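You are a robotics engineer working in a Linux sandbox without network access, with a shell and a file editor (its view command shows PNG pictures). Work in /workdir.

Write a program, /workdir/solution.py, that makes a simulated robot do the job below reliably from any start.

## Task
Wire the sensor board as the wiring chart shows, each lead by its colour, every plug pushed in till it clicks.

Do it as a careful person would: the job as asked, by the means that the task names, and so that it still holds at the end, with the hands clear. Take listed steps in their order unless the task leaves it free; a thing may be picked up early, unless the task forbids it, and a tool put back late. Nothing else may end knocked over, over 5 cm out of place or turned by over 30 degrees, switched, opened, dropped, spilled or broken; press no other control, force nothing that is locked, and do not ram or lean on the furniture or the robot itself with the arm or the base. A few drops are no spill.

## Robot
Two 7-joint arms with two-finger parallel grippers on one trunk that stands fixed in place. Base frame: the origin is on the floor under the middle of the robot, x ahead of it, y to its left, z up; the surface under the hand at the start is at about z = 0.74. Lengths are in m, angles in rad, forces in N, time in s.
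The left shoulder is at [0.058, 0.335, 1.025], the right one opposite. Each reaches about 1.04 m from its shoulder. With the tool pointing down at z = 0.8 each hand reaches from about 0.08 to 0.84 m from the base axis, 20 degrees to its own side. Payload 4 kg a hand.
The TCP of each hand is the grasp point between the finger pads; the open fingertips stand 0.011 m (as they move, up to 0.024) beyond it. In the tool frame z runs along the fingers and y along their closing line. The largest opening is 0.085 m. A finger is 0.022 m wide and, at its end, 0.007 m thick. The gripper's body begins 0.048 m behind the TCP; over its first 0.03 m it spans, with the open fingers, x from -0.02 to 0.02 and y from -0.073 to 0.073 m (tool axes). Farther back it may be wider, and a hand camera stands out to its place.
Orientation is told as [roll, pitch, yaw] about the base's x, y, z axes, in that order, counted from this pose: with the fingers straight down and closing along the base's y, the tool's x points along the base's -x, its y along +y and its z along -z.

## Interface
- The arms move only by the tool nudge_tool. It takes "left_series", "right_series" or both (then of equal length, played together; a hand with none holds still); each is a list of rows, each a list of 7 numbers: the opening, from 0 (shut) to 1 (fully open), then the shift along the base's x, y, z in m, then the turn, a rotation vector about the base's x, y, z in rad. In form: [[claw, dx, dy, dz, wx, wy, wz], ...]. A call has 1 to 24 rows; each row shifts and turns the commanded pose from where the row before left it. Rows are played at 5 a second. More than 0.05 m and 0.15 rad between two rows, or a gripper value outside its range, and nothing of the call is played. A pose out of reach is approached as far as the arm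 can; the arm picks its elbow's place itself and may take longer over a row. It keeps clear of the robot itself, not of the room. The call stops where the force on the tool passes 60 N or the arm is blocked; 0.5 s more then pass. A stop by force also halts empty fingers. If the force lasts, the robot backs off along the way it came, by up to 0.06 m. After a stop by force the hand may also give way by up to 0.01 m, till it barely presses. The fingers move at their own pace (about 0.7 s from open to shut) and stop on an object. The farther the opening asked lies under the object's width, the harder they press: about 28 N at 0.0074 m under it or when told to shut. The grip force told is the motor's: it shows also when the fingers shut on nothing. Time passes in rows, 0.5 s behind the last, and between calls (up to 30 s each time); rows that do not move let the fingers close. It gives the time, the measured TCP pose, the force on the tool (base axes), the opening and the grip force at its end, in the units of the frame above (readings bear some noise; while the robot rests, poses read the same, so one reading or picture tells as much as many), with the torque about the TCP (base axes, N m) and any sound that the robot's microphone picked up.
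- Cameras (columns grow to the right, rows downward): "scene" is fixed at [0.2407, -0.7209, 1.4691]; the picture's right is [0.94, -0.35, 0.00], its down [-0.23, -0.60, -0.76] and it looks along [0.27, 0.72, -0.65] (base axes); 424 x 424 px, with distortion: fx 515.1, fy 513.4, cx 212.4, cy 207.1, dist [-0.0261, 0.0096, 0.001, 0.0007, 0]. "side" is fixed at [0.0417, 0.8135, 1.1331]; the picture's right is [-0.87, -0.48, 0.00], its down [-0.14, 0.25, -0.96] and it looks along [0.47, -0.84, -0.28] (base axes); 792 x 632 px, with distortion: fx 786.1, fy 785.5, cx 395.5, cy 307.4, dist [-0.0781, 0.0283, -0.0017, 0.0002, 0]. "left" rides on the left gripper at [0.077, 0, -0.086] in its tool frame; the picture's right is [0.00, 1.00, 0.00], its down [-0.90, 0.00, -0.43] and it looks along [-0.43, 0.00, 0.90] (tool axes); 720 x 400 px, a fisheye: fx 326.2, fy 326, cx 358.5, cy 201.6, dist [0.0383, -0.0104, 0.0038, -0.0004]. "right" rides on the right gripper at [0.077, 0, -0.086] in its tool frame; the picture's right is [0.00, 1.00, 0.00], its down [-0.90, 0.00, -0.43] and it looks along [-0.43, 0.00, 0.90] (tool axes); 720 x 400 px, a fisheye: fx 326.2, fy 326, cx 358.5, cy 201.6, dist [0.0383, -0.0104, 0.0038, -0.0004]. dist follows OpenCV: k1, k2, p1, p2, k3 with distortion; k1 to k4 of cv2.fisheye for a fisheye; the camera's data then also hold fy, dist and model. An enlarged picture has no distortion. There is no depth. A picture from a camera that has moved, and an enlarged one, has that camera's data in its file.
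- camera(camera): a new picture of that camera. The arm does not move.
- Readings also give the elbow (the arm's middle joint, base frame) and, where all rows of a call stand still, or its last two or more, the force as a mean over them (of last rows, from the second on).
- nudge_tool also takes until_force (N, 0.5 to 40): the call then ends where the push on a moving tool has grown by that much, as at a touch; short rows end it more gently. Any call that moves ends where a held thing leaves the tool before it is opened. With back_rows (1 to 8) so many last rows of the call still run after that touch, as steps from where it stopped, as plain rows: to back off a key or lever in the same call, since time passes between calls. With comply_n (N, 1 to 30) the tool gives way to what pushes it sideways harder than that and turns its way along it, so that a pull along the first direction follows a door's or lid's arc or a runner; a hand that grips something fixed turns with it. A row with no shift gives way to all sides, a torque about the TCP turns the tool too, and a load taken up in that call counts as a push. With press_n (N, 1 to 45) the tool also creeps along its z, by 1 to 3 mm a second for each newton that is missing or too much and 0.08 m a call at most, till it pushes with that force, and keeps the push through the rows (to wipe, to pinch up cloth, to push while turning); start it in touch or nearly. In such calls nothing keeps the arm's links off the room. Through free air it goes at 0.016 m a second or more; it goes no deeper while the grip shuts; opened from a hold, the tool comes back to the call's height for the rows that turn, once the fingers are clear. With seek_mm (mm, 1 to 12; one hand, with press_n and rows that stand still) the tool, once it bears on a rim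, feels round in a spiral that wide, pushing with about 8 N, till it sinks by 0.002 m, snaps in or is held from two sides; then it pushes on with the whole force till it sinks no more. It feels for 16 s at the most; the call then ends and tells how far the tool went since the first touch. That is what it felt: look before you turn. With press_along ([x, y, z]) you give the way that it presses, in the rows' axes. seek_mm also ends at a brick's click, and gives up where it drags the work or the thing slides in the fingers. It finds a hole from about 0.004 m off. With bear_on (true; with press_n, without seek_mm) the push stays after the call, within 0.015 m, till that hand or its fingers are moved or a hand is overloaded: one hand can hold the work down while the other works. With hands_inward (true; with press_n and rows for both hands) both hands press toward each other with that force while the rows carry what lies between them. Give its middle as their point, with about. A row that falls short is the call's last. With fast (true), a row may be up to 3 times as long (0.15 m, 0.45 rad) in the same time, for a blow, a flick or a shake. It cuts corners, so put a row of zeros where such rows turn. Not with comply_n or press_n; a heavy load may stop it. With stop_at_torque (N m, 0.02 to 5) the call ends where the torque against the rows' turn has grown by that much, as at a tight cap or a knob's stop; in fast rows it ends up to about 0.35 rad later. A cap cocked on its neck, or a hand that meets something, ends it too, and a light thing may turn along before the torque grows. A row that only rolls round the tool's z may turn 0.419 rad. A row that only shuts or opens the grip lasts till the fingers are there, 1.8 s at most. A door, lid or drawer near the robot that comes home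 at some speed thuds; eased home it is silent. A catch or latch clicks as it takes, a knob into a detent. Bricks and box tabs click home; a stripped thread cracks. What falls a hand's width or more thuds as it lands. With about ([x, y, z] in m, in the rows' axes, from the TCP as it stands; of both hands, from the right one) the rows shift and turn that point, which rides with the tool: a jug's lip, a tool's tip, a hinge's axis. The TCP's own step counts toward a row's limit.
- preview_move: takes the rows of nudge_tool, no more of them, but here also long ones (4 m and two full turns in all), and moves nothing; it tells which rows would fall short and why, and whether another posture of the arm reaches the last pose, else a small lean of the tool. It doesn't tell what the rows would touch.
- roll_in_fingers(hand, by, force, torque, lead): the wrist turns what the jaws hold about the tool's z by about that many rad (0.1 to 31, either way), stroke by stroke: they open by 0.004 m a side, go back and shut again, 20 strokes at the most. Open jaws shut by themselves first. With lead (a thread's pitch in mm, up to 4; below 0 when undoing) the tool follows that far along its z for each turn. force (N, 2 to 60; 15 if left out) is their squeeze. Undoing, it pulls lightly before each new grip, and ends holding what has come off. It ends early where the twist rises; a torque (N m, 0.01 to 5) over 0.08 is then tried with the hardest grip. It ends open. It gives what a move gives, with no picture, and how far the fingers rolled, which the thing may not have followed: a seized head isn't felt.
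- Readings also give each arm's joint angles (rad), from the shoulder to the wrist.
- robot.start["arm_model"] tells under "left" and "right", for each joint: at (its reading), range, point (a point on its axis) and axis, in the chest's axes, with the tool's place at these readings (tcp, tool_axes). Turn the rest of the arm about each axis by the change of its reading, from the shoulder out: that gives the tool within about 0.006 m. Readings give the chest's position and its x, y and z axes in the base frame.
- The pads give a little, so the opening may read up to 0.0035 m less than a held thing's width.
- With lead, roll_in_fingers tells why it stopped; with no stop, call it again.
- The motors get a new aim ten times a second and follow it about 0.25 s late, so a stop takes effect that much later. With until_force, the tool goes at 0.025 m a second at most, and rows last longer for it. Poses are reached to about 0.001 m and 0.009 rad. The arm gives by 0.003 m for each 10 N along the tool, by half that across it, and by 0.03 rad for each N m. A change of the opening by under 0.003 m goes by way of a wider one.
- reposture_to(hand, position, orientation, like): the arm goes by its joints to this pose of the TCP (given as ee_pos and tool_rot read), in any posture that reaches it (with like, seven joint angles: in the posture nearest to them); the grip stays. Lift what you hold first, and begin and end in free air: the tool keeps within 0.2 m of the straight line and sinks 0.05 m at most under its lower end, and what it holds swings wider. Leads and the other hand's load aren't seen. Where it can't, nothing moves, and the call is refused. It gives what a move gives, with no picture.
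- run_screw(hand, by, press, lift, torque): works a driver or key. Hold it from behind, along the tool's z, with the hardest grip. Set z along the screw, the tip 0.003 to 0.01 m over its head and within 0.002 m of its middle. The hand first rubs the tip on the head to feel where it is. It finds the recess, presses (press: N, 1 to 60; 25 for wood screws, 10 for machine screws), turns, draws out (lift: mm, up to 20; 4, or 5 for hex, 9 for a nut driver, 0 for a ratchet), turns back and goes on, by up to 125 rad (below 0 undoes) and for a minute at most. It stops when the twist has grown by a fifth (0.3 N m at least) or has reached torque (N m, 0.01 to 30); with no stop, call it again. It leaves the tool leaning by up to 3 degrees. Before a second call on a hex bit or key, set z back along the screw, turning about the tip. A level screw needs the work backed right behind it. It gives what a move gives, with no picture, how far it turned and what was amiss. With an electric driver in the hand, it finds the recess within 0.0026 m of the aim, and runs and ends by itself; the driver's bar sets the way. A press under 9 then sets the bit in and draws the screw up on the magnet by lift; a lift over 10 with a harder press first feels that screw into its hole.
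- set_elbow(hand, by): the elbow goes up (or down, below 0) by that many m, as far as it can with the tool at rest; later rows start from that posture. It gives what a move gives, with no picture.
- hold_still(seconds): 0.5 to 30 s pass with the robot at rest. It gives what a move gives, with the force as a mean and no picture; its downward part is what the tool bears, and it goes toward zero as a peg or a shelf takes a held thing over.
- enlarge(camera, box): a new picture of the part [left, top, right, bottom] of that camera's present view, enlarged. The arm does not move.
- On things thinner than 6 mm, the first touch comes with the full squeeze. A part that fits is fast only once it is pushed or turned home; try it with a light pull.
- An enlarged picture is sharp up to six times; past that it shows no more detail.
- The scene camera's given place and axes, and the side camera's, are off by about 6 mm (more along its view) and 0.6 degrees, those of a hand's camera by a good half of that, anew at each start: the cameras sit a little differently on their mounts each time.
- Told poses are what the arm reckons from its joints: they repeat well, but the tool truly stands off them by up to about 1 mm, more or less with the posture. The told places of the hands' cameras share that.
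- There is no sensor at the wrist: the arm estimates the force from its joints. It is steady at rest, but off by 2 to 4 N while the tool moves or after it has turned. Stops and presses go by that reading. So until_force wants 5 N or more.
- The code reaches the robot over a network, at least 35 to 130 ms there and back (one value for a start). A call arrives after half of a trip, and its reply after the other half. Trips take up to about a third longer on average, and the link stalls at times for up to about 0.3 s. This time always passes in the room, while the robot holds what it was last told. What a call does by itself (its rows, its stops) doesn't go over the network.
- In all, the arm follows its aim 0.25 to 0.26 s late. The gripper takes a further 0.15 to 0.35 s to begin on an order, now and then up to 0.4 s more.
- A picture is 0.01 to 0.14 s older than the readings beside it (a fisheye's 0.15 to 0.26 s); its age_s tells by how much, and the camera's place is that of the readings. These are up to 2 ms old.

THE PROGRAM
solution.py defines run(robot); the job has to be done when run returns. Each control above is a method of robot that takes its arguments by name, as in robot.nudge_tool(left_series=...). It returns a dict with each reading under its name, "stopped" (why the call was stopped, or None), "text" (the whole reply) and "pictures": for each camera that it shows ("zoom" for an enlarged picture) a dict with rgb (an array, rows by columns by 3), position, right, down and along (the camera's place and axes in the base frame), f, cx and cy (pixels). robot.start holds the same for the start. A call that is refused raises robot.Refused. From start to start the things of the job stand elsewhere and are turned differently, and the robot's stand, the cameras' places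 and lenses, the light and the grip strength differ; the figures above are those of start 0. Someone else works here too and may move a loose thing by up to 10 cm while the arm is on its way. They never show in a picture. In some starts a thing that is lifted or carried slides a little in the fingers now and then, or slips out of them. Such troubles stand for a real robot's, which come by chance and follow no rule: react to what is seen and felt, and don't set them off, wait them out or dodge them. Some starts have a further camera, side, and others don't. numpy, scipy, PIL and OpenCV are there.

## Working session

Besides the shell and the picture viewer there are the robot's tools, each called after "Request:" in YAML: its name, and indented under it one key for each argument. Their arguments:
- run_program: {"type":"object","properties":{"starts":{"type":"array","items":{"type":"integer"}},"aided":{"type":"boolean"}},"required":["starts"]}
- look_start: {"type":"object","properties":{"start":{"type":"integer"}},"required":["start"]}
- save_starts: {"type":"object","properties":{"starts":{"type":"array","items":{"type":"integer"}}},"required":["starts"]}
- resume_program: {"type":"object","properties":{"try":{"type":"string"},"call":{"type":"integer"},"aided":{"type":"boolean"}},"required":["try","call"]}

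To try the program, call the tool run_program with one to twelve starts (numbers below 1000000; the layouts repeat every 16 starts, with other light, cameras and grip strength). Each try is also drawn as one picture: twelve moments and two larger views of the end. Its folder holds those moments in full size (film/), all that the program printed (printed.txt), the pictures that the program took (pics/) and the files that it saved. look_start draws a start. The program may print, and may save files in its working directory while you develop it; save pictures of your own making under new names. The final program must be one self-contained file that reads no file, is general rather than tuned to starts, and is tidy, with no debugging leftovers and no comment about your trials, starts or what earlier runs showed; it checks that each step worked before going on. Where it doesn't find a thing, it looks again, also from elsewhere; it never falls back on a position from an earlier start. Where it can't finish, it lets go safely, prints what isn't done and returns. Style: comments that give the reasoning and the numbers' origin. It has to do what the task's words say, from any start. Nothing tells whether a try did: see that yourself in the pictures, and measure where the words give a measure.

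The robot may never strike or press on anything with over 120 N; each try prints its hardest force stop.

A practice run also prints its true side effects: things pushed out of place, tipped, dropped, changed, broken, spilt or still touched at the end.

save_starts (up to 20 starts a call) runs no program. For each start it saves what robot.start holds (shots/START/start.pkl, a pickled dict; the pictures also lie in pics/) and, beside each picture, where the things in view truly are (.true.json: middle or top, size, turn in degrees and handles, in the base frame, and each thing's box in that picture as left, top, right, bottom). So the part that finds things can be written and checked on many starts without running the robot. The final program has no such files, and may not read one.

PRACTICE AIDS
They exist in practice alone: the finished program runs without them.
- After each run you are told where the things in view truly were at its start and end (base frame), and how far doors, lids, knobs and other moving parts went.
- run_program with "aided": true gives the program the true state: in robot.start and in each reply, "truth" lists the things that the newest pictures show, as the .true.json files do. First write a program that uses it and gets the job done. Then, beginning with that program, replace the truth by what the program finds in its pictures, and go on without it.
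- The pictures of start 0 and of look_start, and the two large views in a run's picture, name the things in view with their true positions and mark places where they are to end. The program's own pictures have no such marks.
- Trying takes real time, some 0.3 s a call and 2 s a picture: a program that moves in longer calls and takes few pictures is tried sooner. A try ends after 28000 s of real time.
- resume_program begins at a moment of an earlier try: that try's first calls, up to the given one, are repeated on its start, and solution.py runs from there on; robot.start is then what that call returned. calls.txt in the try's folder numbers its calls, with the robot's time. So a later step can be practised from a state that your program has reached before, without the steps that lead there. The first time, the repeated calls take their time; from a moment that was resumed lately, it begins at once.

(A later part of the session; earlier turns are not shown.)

```bash
cd /workdir && cat src/g_grip.py src/h_survey.py src/d_plug.py
```

```text
# ---------------------------------------------------------------- grips

# The fingers lean forward by 11 degrees: that keeps the gripper's body 9 mm or
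# more off the devices and the beacon's lamp when the plug is home.
TILT = 0.19
# With nearly shut fingers the tips end 23.5 mm beyond the TCP.
FINGERTIP = 0.0235
# The pads' middle takes the plug on its coloured body, this far behind the tip.
GRIPS_AT = (0.034, 0.031, 0.038)
# Openings that pass a plug by 2.5 mm a side, and that just hold it without a squeeze.
NARROW, CAGE = 0.02, 0.0155
# The board's outline as (top, how far it stands out, how far from the block's
# middle it begins): the rail, the faces, and the parts on top of the devices.
BOARD_STEPS = ((TABLE_Z + 0.015, 0.015, 0.0), (TABLE_Z + 0.095, 0.0, 0.0), (TABLE_Z + 0.175, -0.012, 0.12))


def hand_outline(opening):
    """Points of the gripper in its tool frame. Fingers and links are given as
    sections (z, half size in x, half size in y), as seen in pictures of it."""
    half = opening / 2
    sections = np.array([(-0.085, 0.02, 0.05), (-0.06, 0.02, 0.0615 + 0.28 * half), (-0.035, 0.02, 0.046 + 0.6 * half),
                         (-0.012, 0.014, half + 0.029), (0.0155, FINGER_HALF_WIDTH, half + 0.013),
                         (FINGERTIP, FINGER_HALF_WIDTH, half + FINGER_THICKNESS)])
    fingers = grid(np.linspace(-1, 1, 5), np.linspace(-1, 1, 11), np.r_[sections[:, 0], np.arange(-0.08, 0.02, 0.005)])
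    for column in (0, 1):
        fingers[:, column] *= np.interp(fingers[:, 2], sections[:, 0], sections[:, column + 1])
    body = [0.044 * heading(turn) + z * UP for turn in np.arange(0, 6.28, 0.26) for z in (-0.085, -0.12, -0.16)]
    return np.vstack([fingers, body, grid((0.06, 0.08, 0.1), (-0.017, 0.0, 0.017), (-0.075, -0.095, -0.115))])


def grip_pose(handle, tilt=0.0, roll=0.0, opening=0.0):
    """The pads' middle line runs through the handle, and the lowest corner of
    the fingertips keeps its gap."""
    rot = tool_rot(yaw_of(handle.axis), tilt, roll)
    lowest = np.abs(rot[2]) @ [FINGER_HALF_WIDTH, opening / 2 + FINGER_THICKNESS, FINGERTIP]
    return handle.point + (TABLE_Z + handle.gap + lowest - handle.point[2]) / rot[2, 2] * rot[:, 2], rot


def plug_grip(handle):
    """The grip for plugging in. A nose that points up adds to the hand's tilt."""
    return grip_pose(handle, TILT + excess(handle.axis[2]))


def pinch(handle, facing):
    """The grip for shifting, with the hand facing the plug's tip (1) or away from it (-1)."""
    return grip_pose(handle._replace(axis=facing * handle.axis))


def plug_at(handle):
    return Plug(handle.point + handle.slack * handle.axis, handle.axis, 1.0)


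def into_tool(plug, pose):
    tcp, rot = pose
    return Plug((plug.tip - tcp) @ rot, plug.axis @ rot, plug.score)


def out_of_tool(held, pose):
    tcp, rot = pose
    return Plug(tcp + rot @ held.tip, rot @ held.axis, held.score)


def holding_pose(held, tip, yaw, roll=0.0):
    """The pose that puts the held plug level, facing yaw, with its tip there."""
    rot = tool_rot(yaw, TILT, roll)
    rot = Rotation.align_vectors([heading(yaw)], [rot @ held.axis])[0].as_matrix() @ rot
    return tip - rot @ held.tip, rot


def clearance(board, seated, pose, opening):
    """How far a hand that comes straight down to this pose stays off the board
    and off the plugs in the seated sockets."""
    tcp, rot = pose
    points = tcp + hand_outline(opening) @ rot.T
    front, left, z = board.front(points), board.leftward(points), points[:, 2]
    gaps = [np.where((z < top) & (np.abs(left) >= begin), front - out, 1.0) for top, out, begin in BOARD_STEPS]
    for socket in seated:
        beside = np.maximum(np.abs(left - board.leftward(socket)) - PLUG_RADIUS, front - PLUG_LENGTH + SEATED_DEPTH)
        gaps.append(np.where(z < SOCKET_Z + PLUG_RADIUS + 0.003, beside, 1.0))
    return np.min(gaps)


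def way_in(board, seated, handle):
    """The poses that bring the fingers round a lying plug, last the grip, and
    the plug's handle by then; or None. The knuckles need 70 mm beside a plug.
    Nearer the board the hand leans away from it, slides the plug out between
    loose fingers, and then stands up straight."""
    if clearance(board, seated, plug_grip(handle), opening_for(handle)) > 0.004:
        return [plug_grip(handle)], handle
    left = frame(handle.axis)[1]
    side = np.sign(left @ board.inward)
    for roll in side * np.arange(0.1, 0.4, 0.05):
        down = grip_pose(handle, 0.0, roll, NARROW)
        # The upper finger has to reach down to the plug's middle, or it rides over it.
        deep = handle.gap + abs(roll) * (CAGE + FINGER_THICKNESS) < PLUG_RADIUS + 0.0006
        if deep and clearance(board, seated, down, NARROW) > 0.002:
            for slide in np.arange(0.005, 0.1, 0.005):
                moved = handle._replace(point=handle.point - side * slide * left)
                poses = [grip_pose(h, 0.0, roll, CAGE) for h in (handle, moved)] + [plug_grip(moved)]
                if all(clearance(board, seated, pose, CAGE) > 0.006 for pose in poses[1:]):
                    return [down] + poses, moved
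    return None


# ---------------------------------------------------------------- the survey

def look_at_face(arms, hand, board, left, front=0.19, height=0.17):
    """The camera looks down on the sockets at about 45 degrees, clear of the fingers."""
    arms.park(other(hand))
    place = board.point(front, left, SOCKET_Z + height)
    arms.move(hand, camera_pose(place, tool_rot(board.yaw, 0.42)), opening=MAX_OPENING, settle=True)


class Survey:
    """Finds the board and its sockets, and reads from the chart what joins what."""

    def __init__(self, arms):
        self.arms = arms
        self.board = None
        self.leads = []
        self.sockets = {}

    def prepare(self):
        arms = self.arms
        start = arms.robot.start["pictures"]
        good = {hand: arms.calibrate(hand, start[hand]) for hand in HANDS}
        blocks = [find_block(arms.view(hand, start[hand])) for hand in HANDS]
        for hand in HANDS:
            if not good[hand]:
                arms.move(hand, (mirrored(FLIP_PLACE, hand), tool_rot(0.0)), settle=True)
                if not arms.calibrate(hand, arms.robot.camera(camera=hand)["pictures"][hand]):
                    raise GiveUp(f"the {hand} camera does not show its fingers clearly")
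            arms.flip(hand)
        return [b for b in blocks if b is not None]

    def find_ports(self, guesses):
        arms = self.arms
        for attempt in range(4):
            if attempt >= len(guesses):
                hand = HANDS[attempt % 2]
                arms.park(other(hand))
                arms.move(hand, (mirrored(np.array([0.46, 0.08, 1.08]), hand), tool_rot(0.0, 0.15)), settle=True)
                guess = find_block(arms.look(hand))
            else:
                guess = guesses[attempt]
            if guess is None:
                continue
            # The yellow patch's middle lies some 15 mm behind the front face.
            board = Board(guess - [0.015, 0, 0], 0.0)
            hand = HANDS[(int(guess[1] < 0) + attempt) % 2]
            look_at_face(arms, hand, board, 0.0)
            view = arms.look(hand)
            ports = pick_ports(sockets_in_view(view, board, 0.0, 0.16, 0.045))
            if ports is not None:
                board = Board.through(ports, ports.mean(0))
                ports = pick_ports(sockets_in_view(view, board, 0.0, 0.11, 0.008))
            if ports is not None:
                self.board = Board.through(ports, ports.mean(0))
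                return ports
        raise GiveUp("the junction block's ports were not found")

    def find_chart(self, first):
        """The white chart can overexpose a camera, which falsifies the hues. So the
        camera comes first that shows the table nearest to mid grey."""
        arms, board = self.arms, self.board
        hand = min(HANDS, key=lambda h: abs(np.mean(arms.grey[h]) - 120))
        places = [(0.0, 0.16, 1.2), (-0.12, 0.18, 1.22), (0.12, 0.18, 1.22), (0.0, 0.22, 1.22), (0.0, 0.1, 1.15)]
        for left, front, z in places[first:] + places[:first]:
            arms.park(other(hand))
            pose = camera_pose(board.point(front, left, z), tool_rot(board.yaw, 0.72))
            if arms.can_reach(hand, pose):
                arms.move(hand, pose, settle=True)
                rows = read_chart(arms.zoom(hand, board.point(-CHART_BEHIND, left, CHART_Z), 400), board)
                if rows:
                    return rows, hand
            hand = other(hand)
        raise GiveUp("the wiring chart could not be read")

    def find_devices(self, first_hand, front, height):
        """The devices' sockets and labels; each hand looks along its side of the rail."""
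        arms, board = self.arms, self.board
        sockets, labels = [], []
        for hand in (first_hand, other(first_hand)):
            left = DEVICES_AT * SIDE[hand]
            look_at_face(arms, hand, board, left, front, height)
            view = arms.zoom(hand, board.point(0, left, SOCKET_Z + 0.01), 390)
            for socket in sockets_in_view(view, board, left, 0.16, 0.012):
                label = read_label(view, board, socket)
                if label is not None:
                    sockets.append(socket)
                    labels.append(label)
        return sockets, labels

    def make(self):
        ports = self.find_ports(self.prepare())
        for attempt, (front, height) in enumerate(((0.2, 0.17), (0.2, 0.21), (0.17, 0.18))):
            rows, hand = self.find_chart(attempt)
            devices, labels = self.find_devices(hand, front, height)
            order = match_names([name for _, _, name in rows], labels)
            if order is not None:
                break
        else:
            raise GiveUp("the devices on the chart were not all found on the rail")
        # The whole row of sockets gives the board's direction better than the block.
        board = self.board = Board.through(np.vstack([ports, devices]), ports.mean(0))
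        for (port, hue, _), device in zip(rows, order):
            # The ports are numbered from the left, as printed on the block.
            ends = {f"port {port + 1}": ports[port], f"the device for port {port + 1}": devices[device]}
            self.sockets.update({name: board.point(0, board.leftward(p), SOCKET_Z) for name, p in ends.items()})
            colour = colour_among(hue, [row[1] for row in rows if row[0] != port])
            self.leads.append(Lead(f"lead {port + 1}", colour, tuple(ends)))
            print(f"Chart: the lead of hue {hue:.0f} joins port {port + 1} to the device "
                  f"{board.leftward(devices[device]):+.3f} m left of the block.")

# ---------------------------------------------------------------- plugs

def plug_template():
    """Patches of a lying plug as (distance from the tip, sideways) and their
    weights: body, boot, then collar and flanks, which lack the colour."""
    patches = ((np.linspace(0.026, 0.041, 6), (-0.005, -0.002, 0.002, 0.005), 0.6),
               (np.linspace(0.046, 0.062, 6), (-0.001, 0.001), 0.25),
               (np.linspace(0.012, 0.018, 3), (-0.004, 0, 0.004), -0.3),
               (np.linspace(0.026, 0.041, 4), (-0.0115, 0.0115), -0.25),
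               (np.linspace(0.051, 0.058, 3), (-0.0075, 0.0075), -0.15))
    points = [grid(along, across) for along, across, _ in patches]
    return np.vstack(points), np.concatenate([np.full(len(p), w / len(p)) for p, (_, _, w) in zip(points, patches)])


def find_plugs(view, colour, area, z=LYING_Z):
    """Loose plugs of one colour on the rectified area (1 mm a pixel), best first.
    The body is three times as thick as the cable; the dark nose gives the sense."""
    area = area + (z - area[0, 0, 2]) * UP
    mask, tint = view.mask(colour), view.tint(colour)
    thick = cv2.filter2D(view.sample(mask, area), -1, disc(13) / disc(13).sum())
    peaks = np.argwhere((thick == ndimage.maximum_filter(thick, 13)) & (thick > 0.55))
    peaks = sorted(peaks, key=lambda p: -thick[tuple(p)])
    template, weights = plug_template()
    nose = grid(np.linspace(0.002, 0.008, 4), (-0.002, 0, 0.002))
    dark = np.clip((0.7 - view.value) / 0.25, 0, 1) * (1 - mask)
    poses = grid(np.radians(np.arange(0, 360, 6)), np.arange(0.024, 0.043, 0.002), np.arange(-0.003, 0.0031, 0.0015))
    axis = np.c_[np.cos(poses[:, 0]), np.sin(poses[:, 0]), np.zeros(len(poses))]
    left = np.cross(UP, axis)
    found, tried = [], []
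    for peak in peaks:
        middle = area[tuple(peak)]
        if len(tried) == 12 or any(np.linalg.norm(middle - t) < 0.008 for t in tried):
            continue
        tried.append(middle)
        tips = middle + poses[:, 1:2] * axis + poses[:, 2:] * left

        def seen(image, patch):
            return view.sample(image, tips[:, None] - patch[:, :1] * axis[:, None] + patch[:, 1:] * left[:, None])

        score = seen(mask, template) @ weights + 0.3 * seen(dark, nose).mean(1)
        best = score.argmax()
        # Blur lets a cable that ends behind something pass for a plug. Measured at
        # half its colour's strength it is under 11 mm wide, a plug 14 mm or more.
        body = view.sample(tint, sheet(tips[best] - 0.026 * axis[best] + 0.012 * left[best], -left[best], -axis[best], 0.024, 0.016, 0.001))
        thin = excess(13 - np.median(np.sum(body > body.max() / 2, 1)))
        found.append(Plug(tips[best], axis[best], score[best] / 1.15 - 0.06 * thin))
    plugs = []
    for plug in sorted(found, key=lambda p: -p.score):
        if plug.score > 0.58 and all(np.linalg.norm(body_of(plug) - body_of(p)) > 0.012 for p in plugs):
            plugs.append(plug)
    return plugs


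def body_of(plug):
    return plug.tip - BODY_AT * plug.axis


def outline(view, tip, axis):
    """The coloured part's outline as this camera sees it: points in the plug's
    frame, and their outward normals in the picture."""
    turn = np.linspace(0, 2 * np.pi, 48, endpoint=False)
    stations = PLUG_PROFILE + ((PLUG_LENGTH, CABLE_RADIUS + 0.0003), (0.07, CABLE_RADIUS + 0.0003))
    rings = [np.c_[np.full(48, -s), r * np.cos(turn), r * np.sin(turn)] for s, r in stations]
    pieces = []
    for ring_pair in list(zip(rings[:3], rings[1:4])) + [rings[4:]]:
        local = np.vstack(ring_pair)
        pixels = view.project(tip + local @ frame(axis)).astype(np.float32)
        hull = cv2.convexHull(pixels, returnPoints=False).ravel()
        pieces.append((local[hull], pixels[hull]))
    points, normals = [], []
    for index, (local, pixels) in enumerate(pieces[:3]):
        others = [p for i, (_, p) in enumerate(pieces) if i != index]
        for a in range(len(local)):
            edge = pixels[a] - pixels[a - 1]
            normal = np.array([edge[1], -edge[0]]) / max(np.linalg.norm(edge), 1e-6)
            normal *= np.sign(normal @ (pixels[a] - pixels.mean(0)))
            count = max(1, round(np.linalg.norm(local[a] - local[a - 1]) / 0.001))
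            for share in (np.arange(count) + 0.5) / count:
                beyond = tuple(map(float, pixels[a - 1] + share * edge + 0.3 * normal))
                if all(cv2.pointPolygonTest(other, beyond, False) < 0 for other in others):
                    points.append(local[a - 1] + share * (local[a] - local[a - 1]))
                    normals.append(normal)
    return np.array(points), np.array(normals)


def fit_plug(view, colour, guess, slack, start=None, search=0.004, half_width=1.0):
    """The pose whose outline meets the colour's edges in an enlarged picture
    taken from behind. slack is the guess's doubt: along, sideways, up, yaw and
    pitch; the search begins that many (start) off it. Edges more than half_width
    beside the axis are left out. The score is the share of the outline that
    found its edge."""
    tint = cv2.GaussianBlur(view.tint(colour), (0, 0), 1.0)
    axes, middle = frame(guess.axis), body_of(guess)
    per_metre = view.focal[0] / np.linalg.norm(middle - view.origin)
    # A sixth unknown is how far the colour bleeds over its edge: 0.06 mm or so.
    slack = np.r_[slack, 0.00007]

    def pose(x):
        axis = heading(x[3], x[4]) @ axes
        return middle + x[:3] @ axes + BODY_AT * axis, axis

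    def seen(x, local):
        tip, axis = pose(x)
        return view.project(tip + local @ frame(axis))

    x, score = np.zeros(6) if start is None else np.r_[start, 0.0], 0.0
    for reach in (search, 0.6 * search, 0.0015, 0.001, 0.0007):
        local, normals = outline(view, *pose(x))
        keep = np.abs(local[:, 1]) < half_width
        local, normals = local[keep], normals[keep]
        pixels = seen(x, local)
        steps = np.linspace(-1, 1, 41) * reach * per_metre
        line = pixels[:, None] + steps[:, None] * normals[:, None]
        gap = max(1.5, 0.2 * reach * per_metre) * normals[:, None]
        drop = sample_pixels(tint, line - gap) - sample_pixels(tint, line + gap)
        # Near the strongest drop the response is flat, so take its middle.
        near = np.abs(steps - steps[drop.argmax(1)][:, None]) <= np.linalg.norm(gap[0])
        weight = np.clip(drop - 0.6 * drop.max(1, keepdims=True), 1e-9, None) * near
        edge = (weight @ steps) / weight.sum(1)
        sure = np.clip(drop.max(1) / 0.2 - 0.25, 0, 1)

        def misses(x):
            return (np.sum((seen(x, local) - pixels) * normals, 1) - edge) / per_metre + 0.00006 + x[5]

        # Neighbouring points err together, so each counts as if 0.5 mm in doubt.
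        x = x + slack * least_squares(lambda d: np.r_[sure * misses(x + slack * d) / 0.0005, x / slack + d],
                                      np.zeros(6), loss="soft_l1", f_scale=0.6, max_nfev=20).x
        score = np.mean((sure > 0.5) & (np.abs(misses(x)) < 0.0005))
    return Plug(*pose(x), score)


def fit_lying_plug(view, colour, guess):
    """The plug that lies within 35 mm of the guess, or None."""
    near = [p for p in find_plugs(view, colour, square(body_of(guess), 0.04)) if p.axis @ guess.axis > 0.8]
    if not near:
        return None
    rough = min(near, key=lambda p: np.linalg.norm(body_of(p) - body_of(guess)))
    plug = fit_plug(view, colour, rough, (0.005, 0.004, 0.002, 0.2, 0.06))
    if plug.score < 0.55:
        return None
    # Height and pitch are in doubt by 0.8 mm and 0.025 rad; a plug within three
    # times that of lying flat does lie flat, as does one that would dip into the table.
    if body_of(plug)[2] - LYING_Z < 0.0025 and plug.axis[2] < 0.075:
        axis = heading(yaw_of(plug.axis))
        body = view.on_plane(view.project(body_of(plug)), LYING_Z * UP, UP)
        return Plug(body + BODY_AT * axis, axis, plug.score)
    return plug


def fit_held_plug(view, colour, guess):
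    """As fit_plug, for a plug between the pads. They fix it sideways, but it may
    have slid along itself or tipped, so the best overlap is searched first. The
    pads mirror the colour, so the edges next to them are left out."""
    inside = grid(np.linspace(0.024, 0.042, 7), (-0.005, 0, 0.005), (0.005,))
    inside = np.vstack([inside, grid(np.linspace(0.047, 0.054, 4), (-0.002, 0.002), (0.0,))])
    outside = np.vstack([grid((0.013, 0.016, 0.019), (-0.003, 0, 0.003), (0.007,)),
                         grid((0.053, 0.056, 0.059), (-0.0056, 0.0056), (0.0,))])
    mask, axes = view.mask(colour), frame(guess.axis)

    def overlap(slide, pitch):
        axis = heading(0.0, pitch) @ axes
        tip = body_of(guess) + slide * guess.axis + BODY_AT * axis
        filled, spilled = (view.sample(mask, tip + (p * [-1, 1, 1]) @ frame(axis)).mean() for p in (inside, outside))
        return filled - 0.7 * spilled - 0.1 * abs(pitch) - 2 * abs(slide)

    slide, pitch = max(grid(np.arange(-0.02, 0.0201, 0.001), np.arange(-0.6, 0.61, 0.1)), key=lambda x: overlap(*x))
    return fit_plug(view, colour, guess, (0.003, 0.0005, 0.001, 0.02, 0.06), [slide, 0, 0, 0, pitch], 0.0025, 0.0058)


def shows_plugged(view, board, lead, socket):
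    """The socket's ring is hidden, and the lead's colour stands where body and boot
    should be, though other cables may pass before them."""
    points = socket - np.linspace(0.012, 0.036, 13)[:, None] * board.inward
    return not find_sockets(view, board, socket, 0.005, 0.005) and view.sample(view.mask(lead.colour), points).mean() > 0.3


def shows_home(view, board, lead, socket):
    """A tug can draw a plug out by 2 or 3 mm without a sound. The body's front edge
    tells that to 0.8 mm, also if the plug sags. Only half of the outline shows
    where the plug has the block's colour."""
    guess = Plug(socket + SEATED_DEPTH * board.inward, board.inward, 1.0)
    plug = fit_plug(view, lead.colour, guess, (0.003, 0.002, 0.001, 0.06, 0.06))
    to_edge = PLUG_PROFILE[0][0]
    edge = view.on_plane(view.project(plug.tip - to_edge * plug.axis), SOCKET_Z * UP, UP)
    return plug.score > 0.35 and board.front(edge) < to_edge - SEATED_DEPTH + 0.0012
```

```bash
cd /workdir && cat src/c_board.py; cat dev/hook.py; cat dev/build.sh; ls; ls runs 2>/dev/null | tail -30
```

```text
# ---------------------------------------------------------------- the board

class Board:
    """The plane of the sockets: its middle on the block, and the way in."""

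    def __init__(self, middle, yaw):
        self.middle = np.array([middle[0], middle[1], SOCKET_Z])
        self.yaw = yaw
        self.inward, self.left, _ = frame(heading(yaw))

    def point(self, front, left, z):
        return self.middle - front * self.inward + left * self.left + (z - SOCKET_Z) * UP

    def front(self, points):
        return (self.middle - points) @ self.inward

    def leftward(self, points):
        return (points - self.middle) @ self.left

    @classmethod
    def through(cls, sockets, middle):
        slope, at = np.polyfit(sockets[:, 1], sockets[:, 0], 1)
        return cls([at + slope * middle[1], middle[1]], float(np.arctan(-slope)))


def find_block(view):
    """Rough middle of the junction block, the one large yellow thing (210 mm
    long), or None. Rectified at 70 mm over the table, the mean of its height."""
    step = 0.003
    points = sheet(np.array([0.3, -0.6, TABLE_Z + 0.07]), [1, 0, 0], [0, 1, 0], 0.7, 1.2, step)
    yellow = (view.sample(view.mask(BLOCK_YELLOW), points) > 0.5).astype(np.uint8)
    yellow = cv2.morphologyEx(cv2.morphologyEx(yellow, cv2.MORPH_CLOSE, disc(3)), cv2.MORPH_OPEN, disc(9))
    patches = blobs(yellow, 0.004 / step ** 2)
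    if not patches:
        return None
    column, row = patches[0].mean(0).round().astype(int)
    return points[row, column]


def roundness(image, step):
    """For each pixel, the share of the variation within 10.5 mm that depends on
    the radius alone. A socket is a hole in a printed ring, so it scores near 1
    on a face of any colour, also black on black."""
    reach = int(0.0105 / step)
    radius = np.hypot(*np.mgrid[-reach:reach + 1, -reach:reach + 1])
    width = max(1.0, 0.0008 / step)
    inside = (radius <= reach).astype(np.float32)
    total, count = cv2.filter2D(image, -1, inside), inside.sum()
    spread = cv2.filter2D(image * image, -1, inside) - total ** 2 / count
    explained = -total ** 2 / count
    for low in np.arange(0, reach, width):
        ring = inside * ((radius >= low) & (radius < low + width))
        explained += cv2.filter2D(image, -1, ring) ** 2 / ring.sum()
    # The floor, a contrast of 6 %, keeps grain on a plain face from scoring.
    return explained / (spread + count * 0.06 ** 2)


def find_sockets(view, board, around, half_width, half_height):
    """Sockets in a window of the board's plane, as (point, score), best first."""
    step, rim = 0.0005, 0.011
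    corner = around + (half_width + rim) * board.left + (half_height + rim) * UP
    points = sheet(corner, -board.left, -UP, 2 * (half_width + rim), 2 * (half_height + rim), step)
    face = np.log(view.sample(view.value, points, 1.0) + 0.1).astype(np.float32)
    score = roundness(face, step)
    # The hole is darker than what lies round it.
    score[cv2.blur(face, (9, 9)) > cv2.blur(face, (37, 37))] = 0
    peaks = (score == ndimage.maximum_filter(score, 31)) & (score > 0.76)
    edge = int(rim / step)
    found = []
    for row, column in np.argwhere(peaks[edge:-edge, edge:-edge]) + edge:
        lines = (score[row, column - 1:column + 2], score[row - 1:row + 2, column])
        right, down = ((a - c) / (2 * (a - 2 * b + c) - 1e-9) for a, b, c in lines)
        found.append((points[row, column] - step * (right * board.left + down * UP), score[row, column]))
    return sorted(found, key=lambda f: -f[1])


def sockets_in_view(view, board, left, half_width, half_height):
    """Sockets seen from above; their known height gives their depth."""
    found = find_sockets(view, board, board.point(0, left, SOCKET_Z), half_width, half_height)
    return [view.on_plane(view.project(point), SOCKET_Z * UP, UP) for point, _ in found]


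def pick_ports(points):
    """Six of the points that stand in a row at the ports' pitch, left to right."""
    points = np.array(points).reshape(-1, 3)
    for first in points:
        for last in points[points[:, 1] < first[1]]:
            if abs(np.linalg.norm(last - first) / (PORT_COUNT - 1) - PORT_PITCH) < 0.0015:
                apart = np.linalg.norm(np.linspace(first, last, PORT_COUNT)[:, None] - points, axis=2)
                if apart.min(1).max() < 0.003:
                    return points[apart.argmin(1)]
    return None


# ---------------------------------------------------------------- reading

def runs_of(flags):
    edges = np.flatnonzero(np.diff(np.r_[0, flags.astype(int), 0]))
    return list(zip(edges[::2], edges[1::2]))


def ink_of(view, points):
    """Black print on white paper in a rectified patch, 0 to 1. A lead that
    hangs before the print is coloured, and so is left out."""
    value = view.sample(view.value, points, 1.0)
    ink = np.clip((0.85 - value / np.percentile(value, 85)) / 0.35, 0, 1)
    ink *= view.sample(view.saturation, points) < 0.3
    # What is dark at the patch's ends lies beyond the paper's edge.
    _, labels = cv2.connectedComponents((ink > 0.25).astype(np.uint8))
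    return ink * ~np.isin(labels, np.r_[0, labels[:, 0], labels[:, -1]])


def word_picture(ink):
    """The lines of print set in a row, in a fixed size, ready for correlation.
    Chart and labels use one typeface, so names are compared without spelling them."""
    lines = [ink[a:b] for a, b in runs_of((ink > 0.4).sum(1) >= 0.03 * ink.shape[1])]
    tallest = max((len(line) for line in lines), default=0)
    parts = []
    for line in (line for line in lines if len(line) > max(0.6 * tallest, 5)):
        columns = np.flatnonzero((line > 0.4).sum(0) >= 2)
        if len(columns) > 5:
            line = line[:, columns[0]:columns[-1] + 1].astype(np.float32)
            # A space between words is about 0.45 of the letters' height.
            parts += [cv2.resize(line, (max(1, round(line.shape[1] * 20 / len(line))), 20)), np.zeros((20, 9))]
    if not parts:
        return None
    word = cv2.resize(np.hstack(parts[:-1]), (160, 20), interpolation=cv2.INTER_AREA)
    word = cv2.GaussianBlur(word, (0, 0), 2.0, sigmaY=1.2)
    return unit((word - word.mean()).ravel())


def read_label(view, board, socket):
    """A device's label is 66 mm wide and spans 13 to 38 mm over its socket."""
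    corner = socket + 0.032 * board.left + 0.0372 * UP
    return word_picture(ink_of(view, sheet(corner, -board.left, -UP, 0.064, 0.023, 0.00025)))


def chart_marks(saturation, step):
    """In a roughly upright picture of the chart: the middles of its six discs,
    top first, and its coloured bars as (left end, right end); or None."""
    discs, bars = [], []
    for patch in blobs(saturation > 0.28, 0.0002 / step ** 2):
        middle, sides, _ = cv2.minAreaRect(patch.astype(np.float32))
        short, long = np.sort(sides) * step
        # Discs measure about 30 mm and bars 200 by 7 mm, give or take a third.
        if 0.018 < short and long < min(1.4 * short, 0.05):
            discs.append(np.array(middle))
        elif 0.12 < long < 0.3 and short < 0.016 and len(patch) * step ** 2 > 0.6 * short * long:
            along = np.linalg.svd(patch - middle, full_matrices=False)[2][0]
            bars.append(middle + np.outer([-1, 1], along * np.sign(along[0])) * long / step / 2)
    # The discs stand in one column; anything else that is round stands off it.
    discs = [d for d in discs if sum(abs(d[0] - e[0]) < 0.04 / step for e in discs) >= PORT_COUNT]
    return (np.array(sorted(discs, key=lambda d: d[1])), bars) if len(discs) == PORT_COUNT else None


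def read_chart(view, board):
    """The chart's rows as (port index, hue, name picture), or None. A row is a
    yellow disc with the port's number, counted from the top, a bar in the
    lead's colour and the device's name; a port that stays free has no bar."""
    # The chart leans back by about 30 degrees behind the block. This plane is
    # only a guess that sets the print upright; the bars give the exact frame.
    step = 0.0007
    down = -(np.cos(0.52) * UP + np.sin(0.52) * board.inward)
    corner = board.point(-CHART_BEHIND, 0.5, CHART_Z) - 0.26 * down
    marks = chart_marks(view.sample(view.saturation, sheet(corner, -board.left, down, 1.0, 0.52, step)), step)
    if marks is None:
        return None
    discs, ends = marks[0], {}
    for bar in marks[1]:
        apart = np.linalg.norm(discs - bar[0], axis=1)
        if apart.min() < 0.8 * np.linalg.norm(discs[1] - discs[0]):
            ends[int(apart.argmin())] = bar
    if len(ends) < 2:
        return None
    frame_of_chart = cv2.findHomography(np.array([[(0, i), (1, i)] for i in ends], float).reshape(-1, 2),
                                        np.array(list(ends.values())).reshape(-1, 2))[0]

    def cell(across, rows):
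        """Points at these places: across in bar lengths, down in rows."""
        pixels = cv2.perspectiveTransform(np.dstack(np.meshgrid(across, rows)), frame_of_chart)
        return corner + step * (pixels[..., :1] * -board.left + pixels[..., 1:] * down)

    rows = []
    for port in range(PORT_COUNT):
        bar = cell(np.linspace(0.1, 0.9, 80), [float(port)])
        if port in ends:
            turn = view.sample(np.exp(1j * np.radians(view.hue)), bar).mean()
            # The name fills the last column, which is nearly as wide as a bar is long.
            print_area = cell(np.linspace(1.02, 1.85, 360), port + np.linspace(-0.55, 0.2, 70))
            name = word_picture(ink_of(view, print_area)) if view.shows(print_area).all() else None
            rows.append((port, np.degrees(np.angle(turn)) % 360, name))
        elif np.mean(view.sample(view.saturation, bar) > 0.28) > 0.1:
            return None
    return None if any(name is None for _, _, name in rows) else rows


def match_names(names, labels):
    """For each name the index of its label, or None if any pair is in doubt."""
    if len(labels) < len(names):
        return None
    likeness = np.array(names) @ np.array(labels).T
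    rows, columns = linear_sum_assignment(-likeness)
    # Equal words correlate by 0.7 or more, different ones by under 0.3. One
    # label may be partly covered, if it is the only one that is left over.
    doubtful = np.sum(likeness[rows, columns] < 0.55)
    return list(columns) if doubtful <= (len(labels) == len(names)) else None


# ==== DEV HOOK (not in the final file) ====
import time as _t, pickle as _pk, traceback as _tb
_LOG=[]; _N=[0]; _OUT=open('trace.txt','w'); _T0=_t.time()
def _f(x):
    if isinstance(x,Plug): return f"Plug(tip {np.round(x.tip,4).tolist()} yaw {np.degrees(yaw_of(x.axis)):.0f} pitch {np.degrees(np.arcsin(x.axis[2])):.1f} sc {x.score:.2f})"
    if isinstance(x,Handle): return f'H({np.round(x.point[:2],3).tolist()} yaw {np.degrees(yaw_of(x.axis)):.0f} s {x.slack:.3f})'
    if isinstance(x,Lead): return x.name
    if isinstance(x,View): return 'V'
    if isinstance(x,np.ndarray): return str(np.round(x,4).tolist()) if x.size<20 else f'arr{x.shape}'
    if isinstance(x,(list,tuple)): return '['+', '.join(_f(y) for y in x)+']'
    if isinstance(x,dict): return '{'+', '.join(_f(k)+': '+_f(v) for k,v in x.items())+'}'
    if isinstance(x,(float,np.floating)): return f'{x:.4g}'
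    return str(x)[:60]
def _w(*a): print(*a,file=_OUT,flush=True)
class _Spy:
    def __init__(s,r): s._r=r; s.start=r.start; s.Refused=r.Refused; _LOG.append(('start',{},s._strip(r.start)))
    def _strip(s,rep):
        return {k:({c:{a:b for a,b in p.items() if a!='rgb'} for c,p in v.items()} if k=='pictures' else v) for k,v in rep.items()}
    def __getattr__(s,name):
        def call(**kw):
            try: rep=getattr(s._r,name)(**kw)
            except s.Refused as e:
                _N[0]+=1; _w(_N[0],name,'REFUSED',e); raise
            _N[0]+=1; _LOG.append((name,kw,s._strip(rep)))
            h=kw.get('hand') or kw.get('camera') or ('left' if 'left_series' in kw else 'right')
            ex=[l[:150] for l in rep['text'].split('\n') if not l.startswith(('time','left_','right_','chest','taken')) and 'joints allow' not in l and 'its own' not in l]
            if h+'_ee_pos' in rep:
                _w(_N[0],name[:5],h[0],f"t{rep['time']:.0f}",rep[h+'_ee_pos'],np.round(rep[h+'_tool_rot'],2).tolist(),'F',rep[h+'_ft_force'],'op',rep[h+'_opening'],'q',np.round(rep[h+'_joint angles'],1).tolist(),*ex)
            else: _w(_N[0],name[:7],h[0],*ex)
            return rep
        return call
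def _trace(owner,name,args=True):
    fn=getattr(owner,name) if not isinstance(owner,dict) else owner[name]
    def g(*a,**k):
        r=fn(*a,**k)
        _w('   >',name,_f([x for x in a if isinstance(x,(str,Lead))]) if args else '','=',_f(r)[:900]); return r
    if isinstance(owner,dict): owner[name]=g
    else: setattr(owner,name,g)
def _pre(name):
    fn=getattr(Job,name)
    def g(self,*a,**k):
        _w('##',name,_f([x for x in a if not callable(x)])[:200]); return fn(self,*a,**k)
    setattr(Job,name,g)
for _n in ('plug_in','shift','squeeze','lay_down','recover','check_seated','push_home'): _pre(_n)
for _n in ('camera_offset','fit_lying_plug','fit_held_plug','match_names','pick_ports','shows_home','shows_plugged'): _trace(globals(),_n,False)
_lo=Job.look_over
def _look(self):
    _lo(self); b=self.board
    _w('   > table',' | '.join(l.name[-1]+': '+' '.join(f'{b.front(body_of(p))*1000:.0f}/{b.leftward(body_of(p))*1000:.0f}/{np.degrees(yaw_of(p.axis)):.0f}' for p in ps) for l,ps in self.table.plugs.items() if ps))
    _pk.dump(dict(middle=b.middle,yaw=b.yaw,leads=[(l.name,tuple(l.colour),l.sockets) for l in self.leads],sockets=self.sockets),open('job.pkl','wb'))
Job.look_over=_look
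_cl=Job.clearest
def _clear(self,lead,handles,view):
    _w('   > clutter',''.join('X' if a is None else 'H' if a.gap>.003 else 'o' for a in (self.table.access(lead,h,view) for h in handles[:20]))); return _cl(self,lead,handles,view)
Job.clearest=_clear
_fs=find_sockets
def find_sockets(view,board,around,hw,hh):
    r=_fs(view,board,around,hw,hh); _w('   > sockets',[(round(float(board.leftward(p)-board.leftward(around))*1000,1),round(float(p[2]-around[2])*1000,1),round(float(s),2)) for p,s in r]); return r
_print=print
def print(*a,**k):
    if 'file' not in k:
        _w('PRINT',*a); t=str(a[0])
        if t.startswith('Chart'): return
        if 'clicked' in t: _print(t[5]+('p' if 'into port' in t else 'd'),end=' '); return
        if 'shifted' in t: _print(t[5]+'~'+t.split()[6],end=' '); return
        if 'is caught' in t: _print(f'[{_N[0]}caught]',end=' '); return
        if 'once more' in t: _print(f'[{_N[0]}home '+t.split()[-6]+('p' if 'in port' in t else 'd')+']',end=' '); return
        if t.startswith('Setback'):
            for k,v in (('no room','R'),('plainly','P'),('way down','D'),('slipped','slip'),('shut to','W'),('not click','NC'),('squarely','SQ'),('too near','NB'),('within reach','-'),('meet the board','MB'),('fell short','FS'),('not be pushed','NH')):
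                if k in t: _print(f'[{_N[0]}{v}]',end=' '); return
            _print(f'[{_N[0]}'+t[8:].replace('the ','').replace('stopped','')[:58]+']',end=' '); return
    _print(*a,**k)
_run=run
def run(robot):
    try: _run(_Spy(robot))
    except Exception: _print(_tb.format_exc()); _w(_tb.format_exc())
    finally:
        _pk.dump(_LOG,open('log.pkl','wb')); _print('real s',round(_t.time()-_T0))
#!/bin/bash
# build.sh [dev]: concatenates src into solution.py; with "dev" appends the trace hook
cd /workdir
cat src/[a-z]_*.py > tmp/sol.py
cp tmp/sol.py solution.py
if [ "$1" = dev ]; then cat dev/hook.py >> solution.py; fi
python3 -m py_compile solution.py
__pycache__
dev
old
pics
runs
shots
solution.py
src
start0
tmp
011_start15
011_start16
011_start23
011_start26
012_start0
013_start0
013_start1
013_start14
013_start3
014_start14
014_start2
014_start3
014_start4
015_start10
015_start11
015_start12
015_start5
015_start6
015_start7
015_start8
015_start9
016_start5
017_start13
017_start15
017_start32
017_start33
017_start37
017_start39
017_start42
017_start46
```

```bash
cd /workdir && cat dev/tr.py dev/pics.py dev/resume.py; cat tmp/t17.py
```

```text
import sys,re,glob
f=f'/workdir/runs/{sys.argv[1]}'
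a,b=(int(x) for x in sys.argv[2:4]) if len(sys.argv)>3 else (0,10**6)
full=len(sys.argv)>4; n=0
for l in open(f+'/trace.txt'):
    m=re.match(r'(\d+) ',l)
    if m: n=int(m.group(1))
    if not a<=n<=b: continue
    l=l.rstrip()
    if not full: l=re.sub(r' q \[[^\]]*\]','',l)
    l=l.replace('the force on the tool changed by as much as was asked','FORCE').split('; the commanded pose')[0]
    l=l.replace('Plug(tip ','P(').replace(', ',',').replace('pitch 0.0 ','').replace(',0.7475]',']');l=re.sub(r'(?<![0-9])0\.','.',l)
    if 'preview' in l and 'every row' in l or 'feasible' in l and 'True' in l: continue
    print(l[:420])
# pics.py run call... : montage of the pictures taken at these trace call numbers
import sys; sys.path.insert(0,'/workdir/dev')
from off import *
import subprocess
r=Run(sys.argv[1]); cols,w=sys.argv[2:4]
# trace numbers count refused calls too; log does not
nums=[int(l.split()[0]) for l in open(r.f+'/trace.txt') if l[0].isdigit() and l.split()[0].isdigit() and 'REFUSED' not in l]
m={nums[n-1]:f for n,h,f,_ in r.shots}
fs=[m[int(a)] for a in sys.argv[4:]]
print([f[-12:] for f in fs])
subprocess.run(['python3','/workdir/dev/m.py','/workdir/tmp/m.png',cols,w]+fs)
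# resume.py RUN CALL: dev build that takes the job up after that trace call (a nudge with both hands empty)
import sys,re,subprocess; sys.path.insert(0,'/workdir/dev')
subprocess.run(['/workdir/dev/build.sh','dev'])
from off import *
name,call=sys.argv[1],int(sys.argv[2]); r=Run(name); j=pickle.load(open(r.f+'/job.pkl','rb'))
lines=open(r.f+'/trace.txt').read().split('\n')
nums=[int(l.split()[0]) for l in lines if l[:1].isdigit() and l.split()[0].isdigit() and 'REFUSED' not in l]
plugged={}; n=0
for l in lines:
    m=re.match(r'(\d+) ',l)
    if m: n=int(m.group(1))
    if n>call: break
    m=re.match(r'PRINT .*clicked into (.*)\.',l)
    if m:
        _,kw,rep=r.log[nums.index(n)+1]; h='left' if 'left_series' in kw else 'right'
        plugged[m.group(1)]=(h,rep[h+'_ee_pos'],rpy(rep[h+'_tool_rot']).tolist())
    m=re.match(r'PRINT .*come out of (.*)\.',l)
    if m: plugged.pop(m.group(1))
D=dict(grey={h:r.grey[h].tolist() for h in S.HANDS},off={h:r.off[h].tolist() for h in S.HANDS},middle=j['middle'].tolist(),yaw=j['yaw'],leads=j['leads'],sockets={k:v.tolist() for k,v in j['sockets'].items()},plugged=plugged)
open('/workdir/solution.py','a').write(f'''
_D={D!r}
def _run(robot):
    robot.start=dict(robot.hold_still(seconds=0.5)); robot.start['pictures']={{h:robot.camera(camera=h)['pictures'][h] for h in HANDS}}
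    arms=Arms(robot); arms.grey=_D['grey']; arms.offset={{h:np.array(v) for h,v in _D['off'].items()}}
    arms.opening={{h:min(arms.width(h),MAX_OPENING) for h in HANDS}}
    sv=Survey(arms); sv.board=Board(_D['middle'],_D['yaw']); sv.leads=[Lead(n,Colour(*c),s) for n,c,s in _D['leads']]; sv.sockets={{k:np.array(v) for k,v in _D['sockets'].items()}}
    job=Job(arms,sv); job.plugged={{k:(h,(np.array(t),np.array(R))) for k,(h,t,R) in _D['plugged'].items()}}
    done=job.wire(); job.withdraw(); print('done',done)
''')
# dry run of the planner on recorded overviews
from ov import *
import time
class A: pass
def job_at(name,call):
    for r,board,leads,sockets,plugged,views,n in steps(name):
        if n>=call: break
    sv=A(); sv.board,sv.leads,sv.sockets=board,leads,sockets
    j=S.Job(None,sv); j.plugged={k:None for k in plugged}
    j.table=S.Table(views(),board,{l:j.seated(l) for l in leads},[])
    return r,j,n
if __name__=='__main__':
  for name,call in (('013_start14',20),('013_start14',165),('013_start14',360),('013_start3',330),('013_start1',127),('013_start0',180)):
    t=time.time(); r,j,n=job_at(name,call); b=j.board
    print(name,n,' | '.join(l.name[-1]+': '+' '.join(f'{b.front(S.body_of(p))*1000:.0f}/{b.leftward(S.body_of(p))*1000:.0f}/{np.degrees(S.yaw_of(p.axis)):.0f}'+''.join('X' if a is None else 'H' if a.gap>.003 else 'o' for a in (j.table.access(l,S.handle_on(p,at)) for at in S.GRIPS_AT)) for p in ps) for l,ps in j.table.plugs.items() if ps))
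    ch=sorted([(j.lead_cost(l)+c,l,s) for l in j.leads if j.free_sockets(l) for c,s in j.choices(l)],key=lambda x:x[0])
    print('   ',[(round(float(c),1),l.name[-1],s.func.__name__) for c,l,s in ch[:4]])
    for l in j.leads:
        for p in j.table.plugs[l]:
            hs,_=j.table.handles(l,p,j.anchor(l)); hs.sort(key=lambda h:h.slack); print('      ',l.name[-1],len(hs),''.join('X' if j.table.access(l,h) is None else 'o' for h in hs[:40]),round(hs[-1].slack,2))
```

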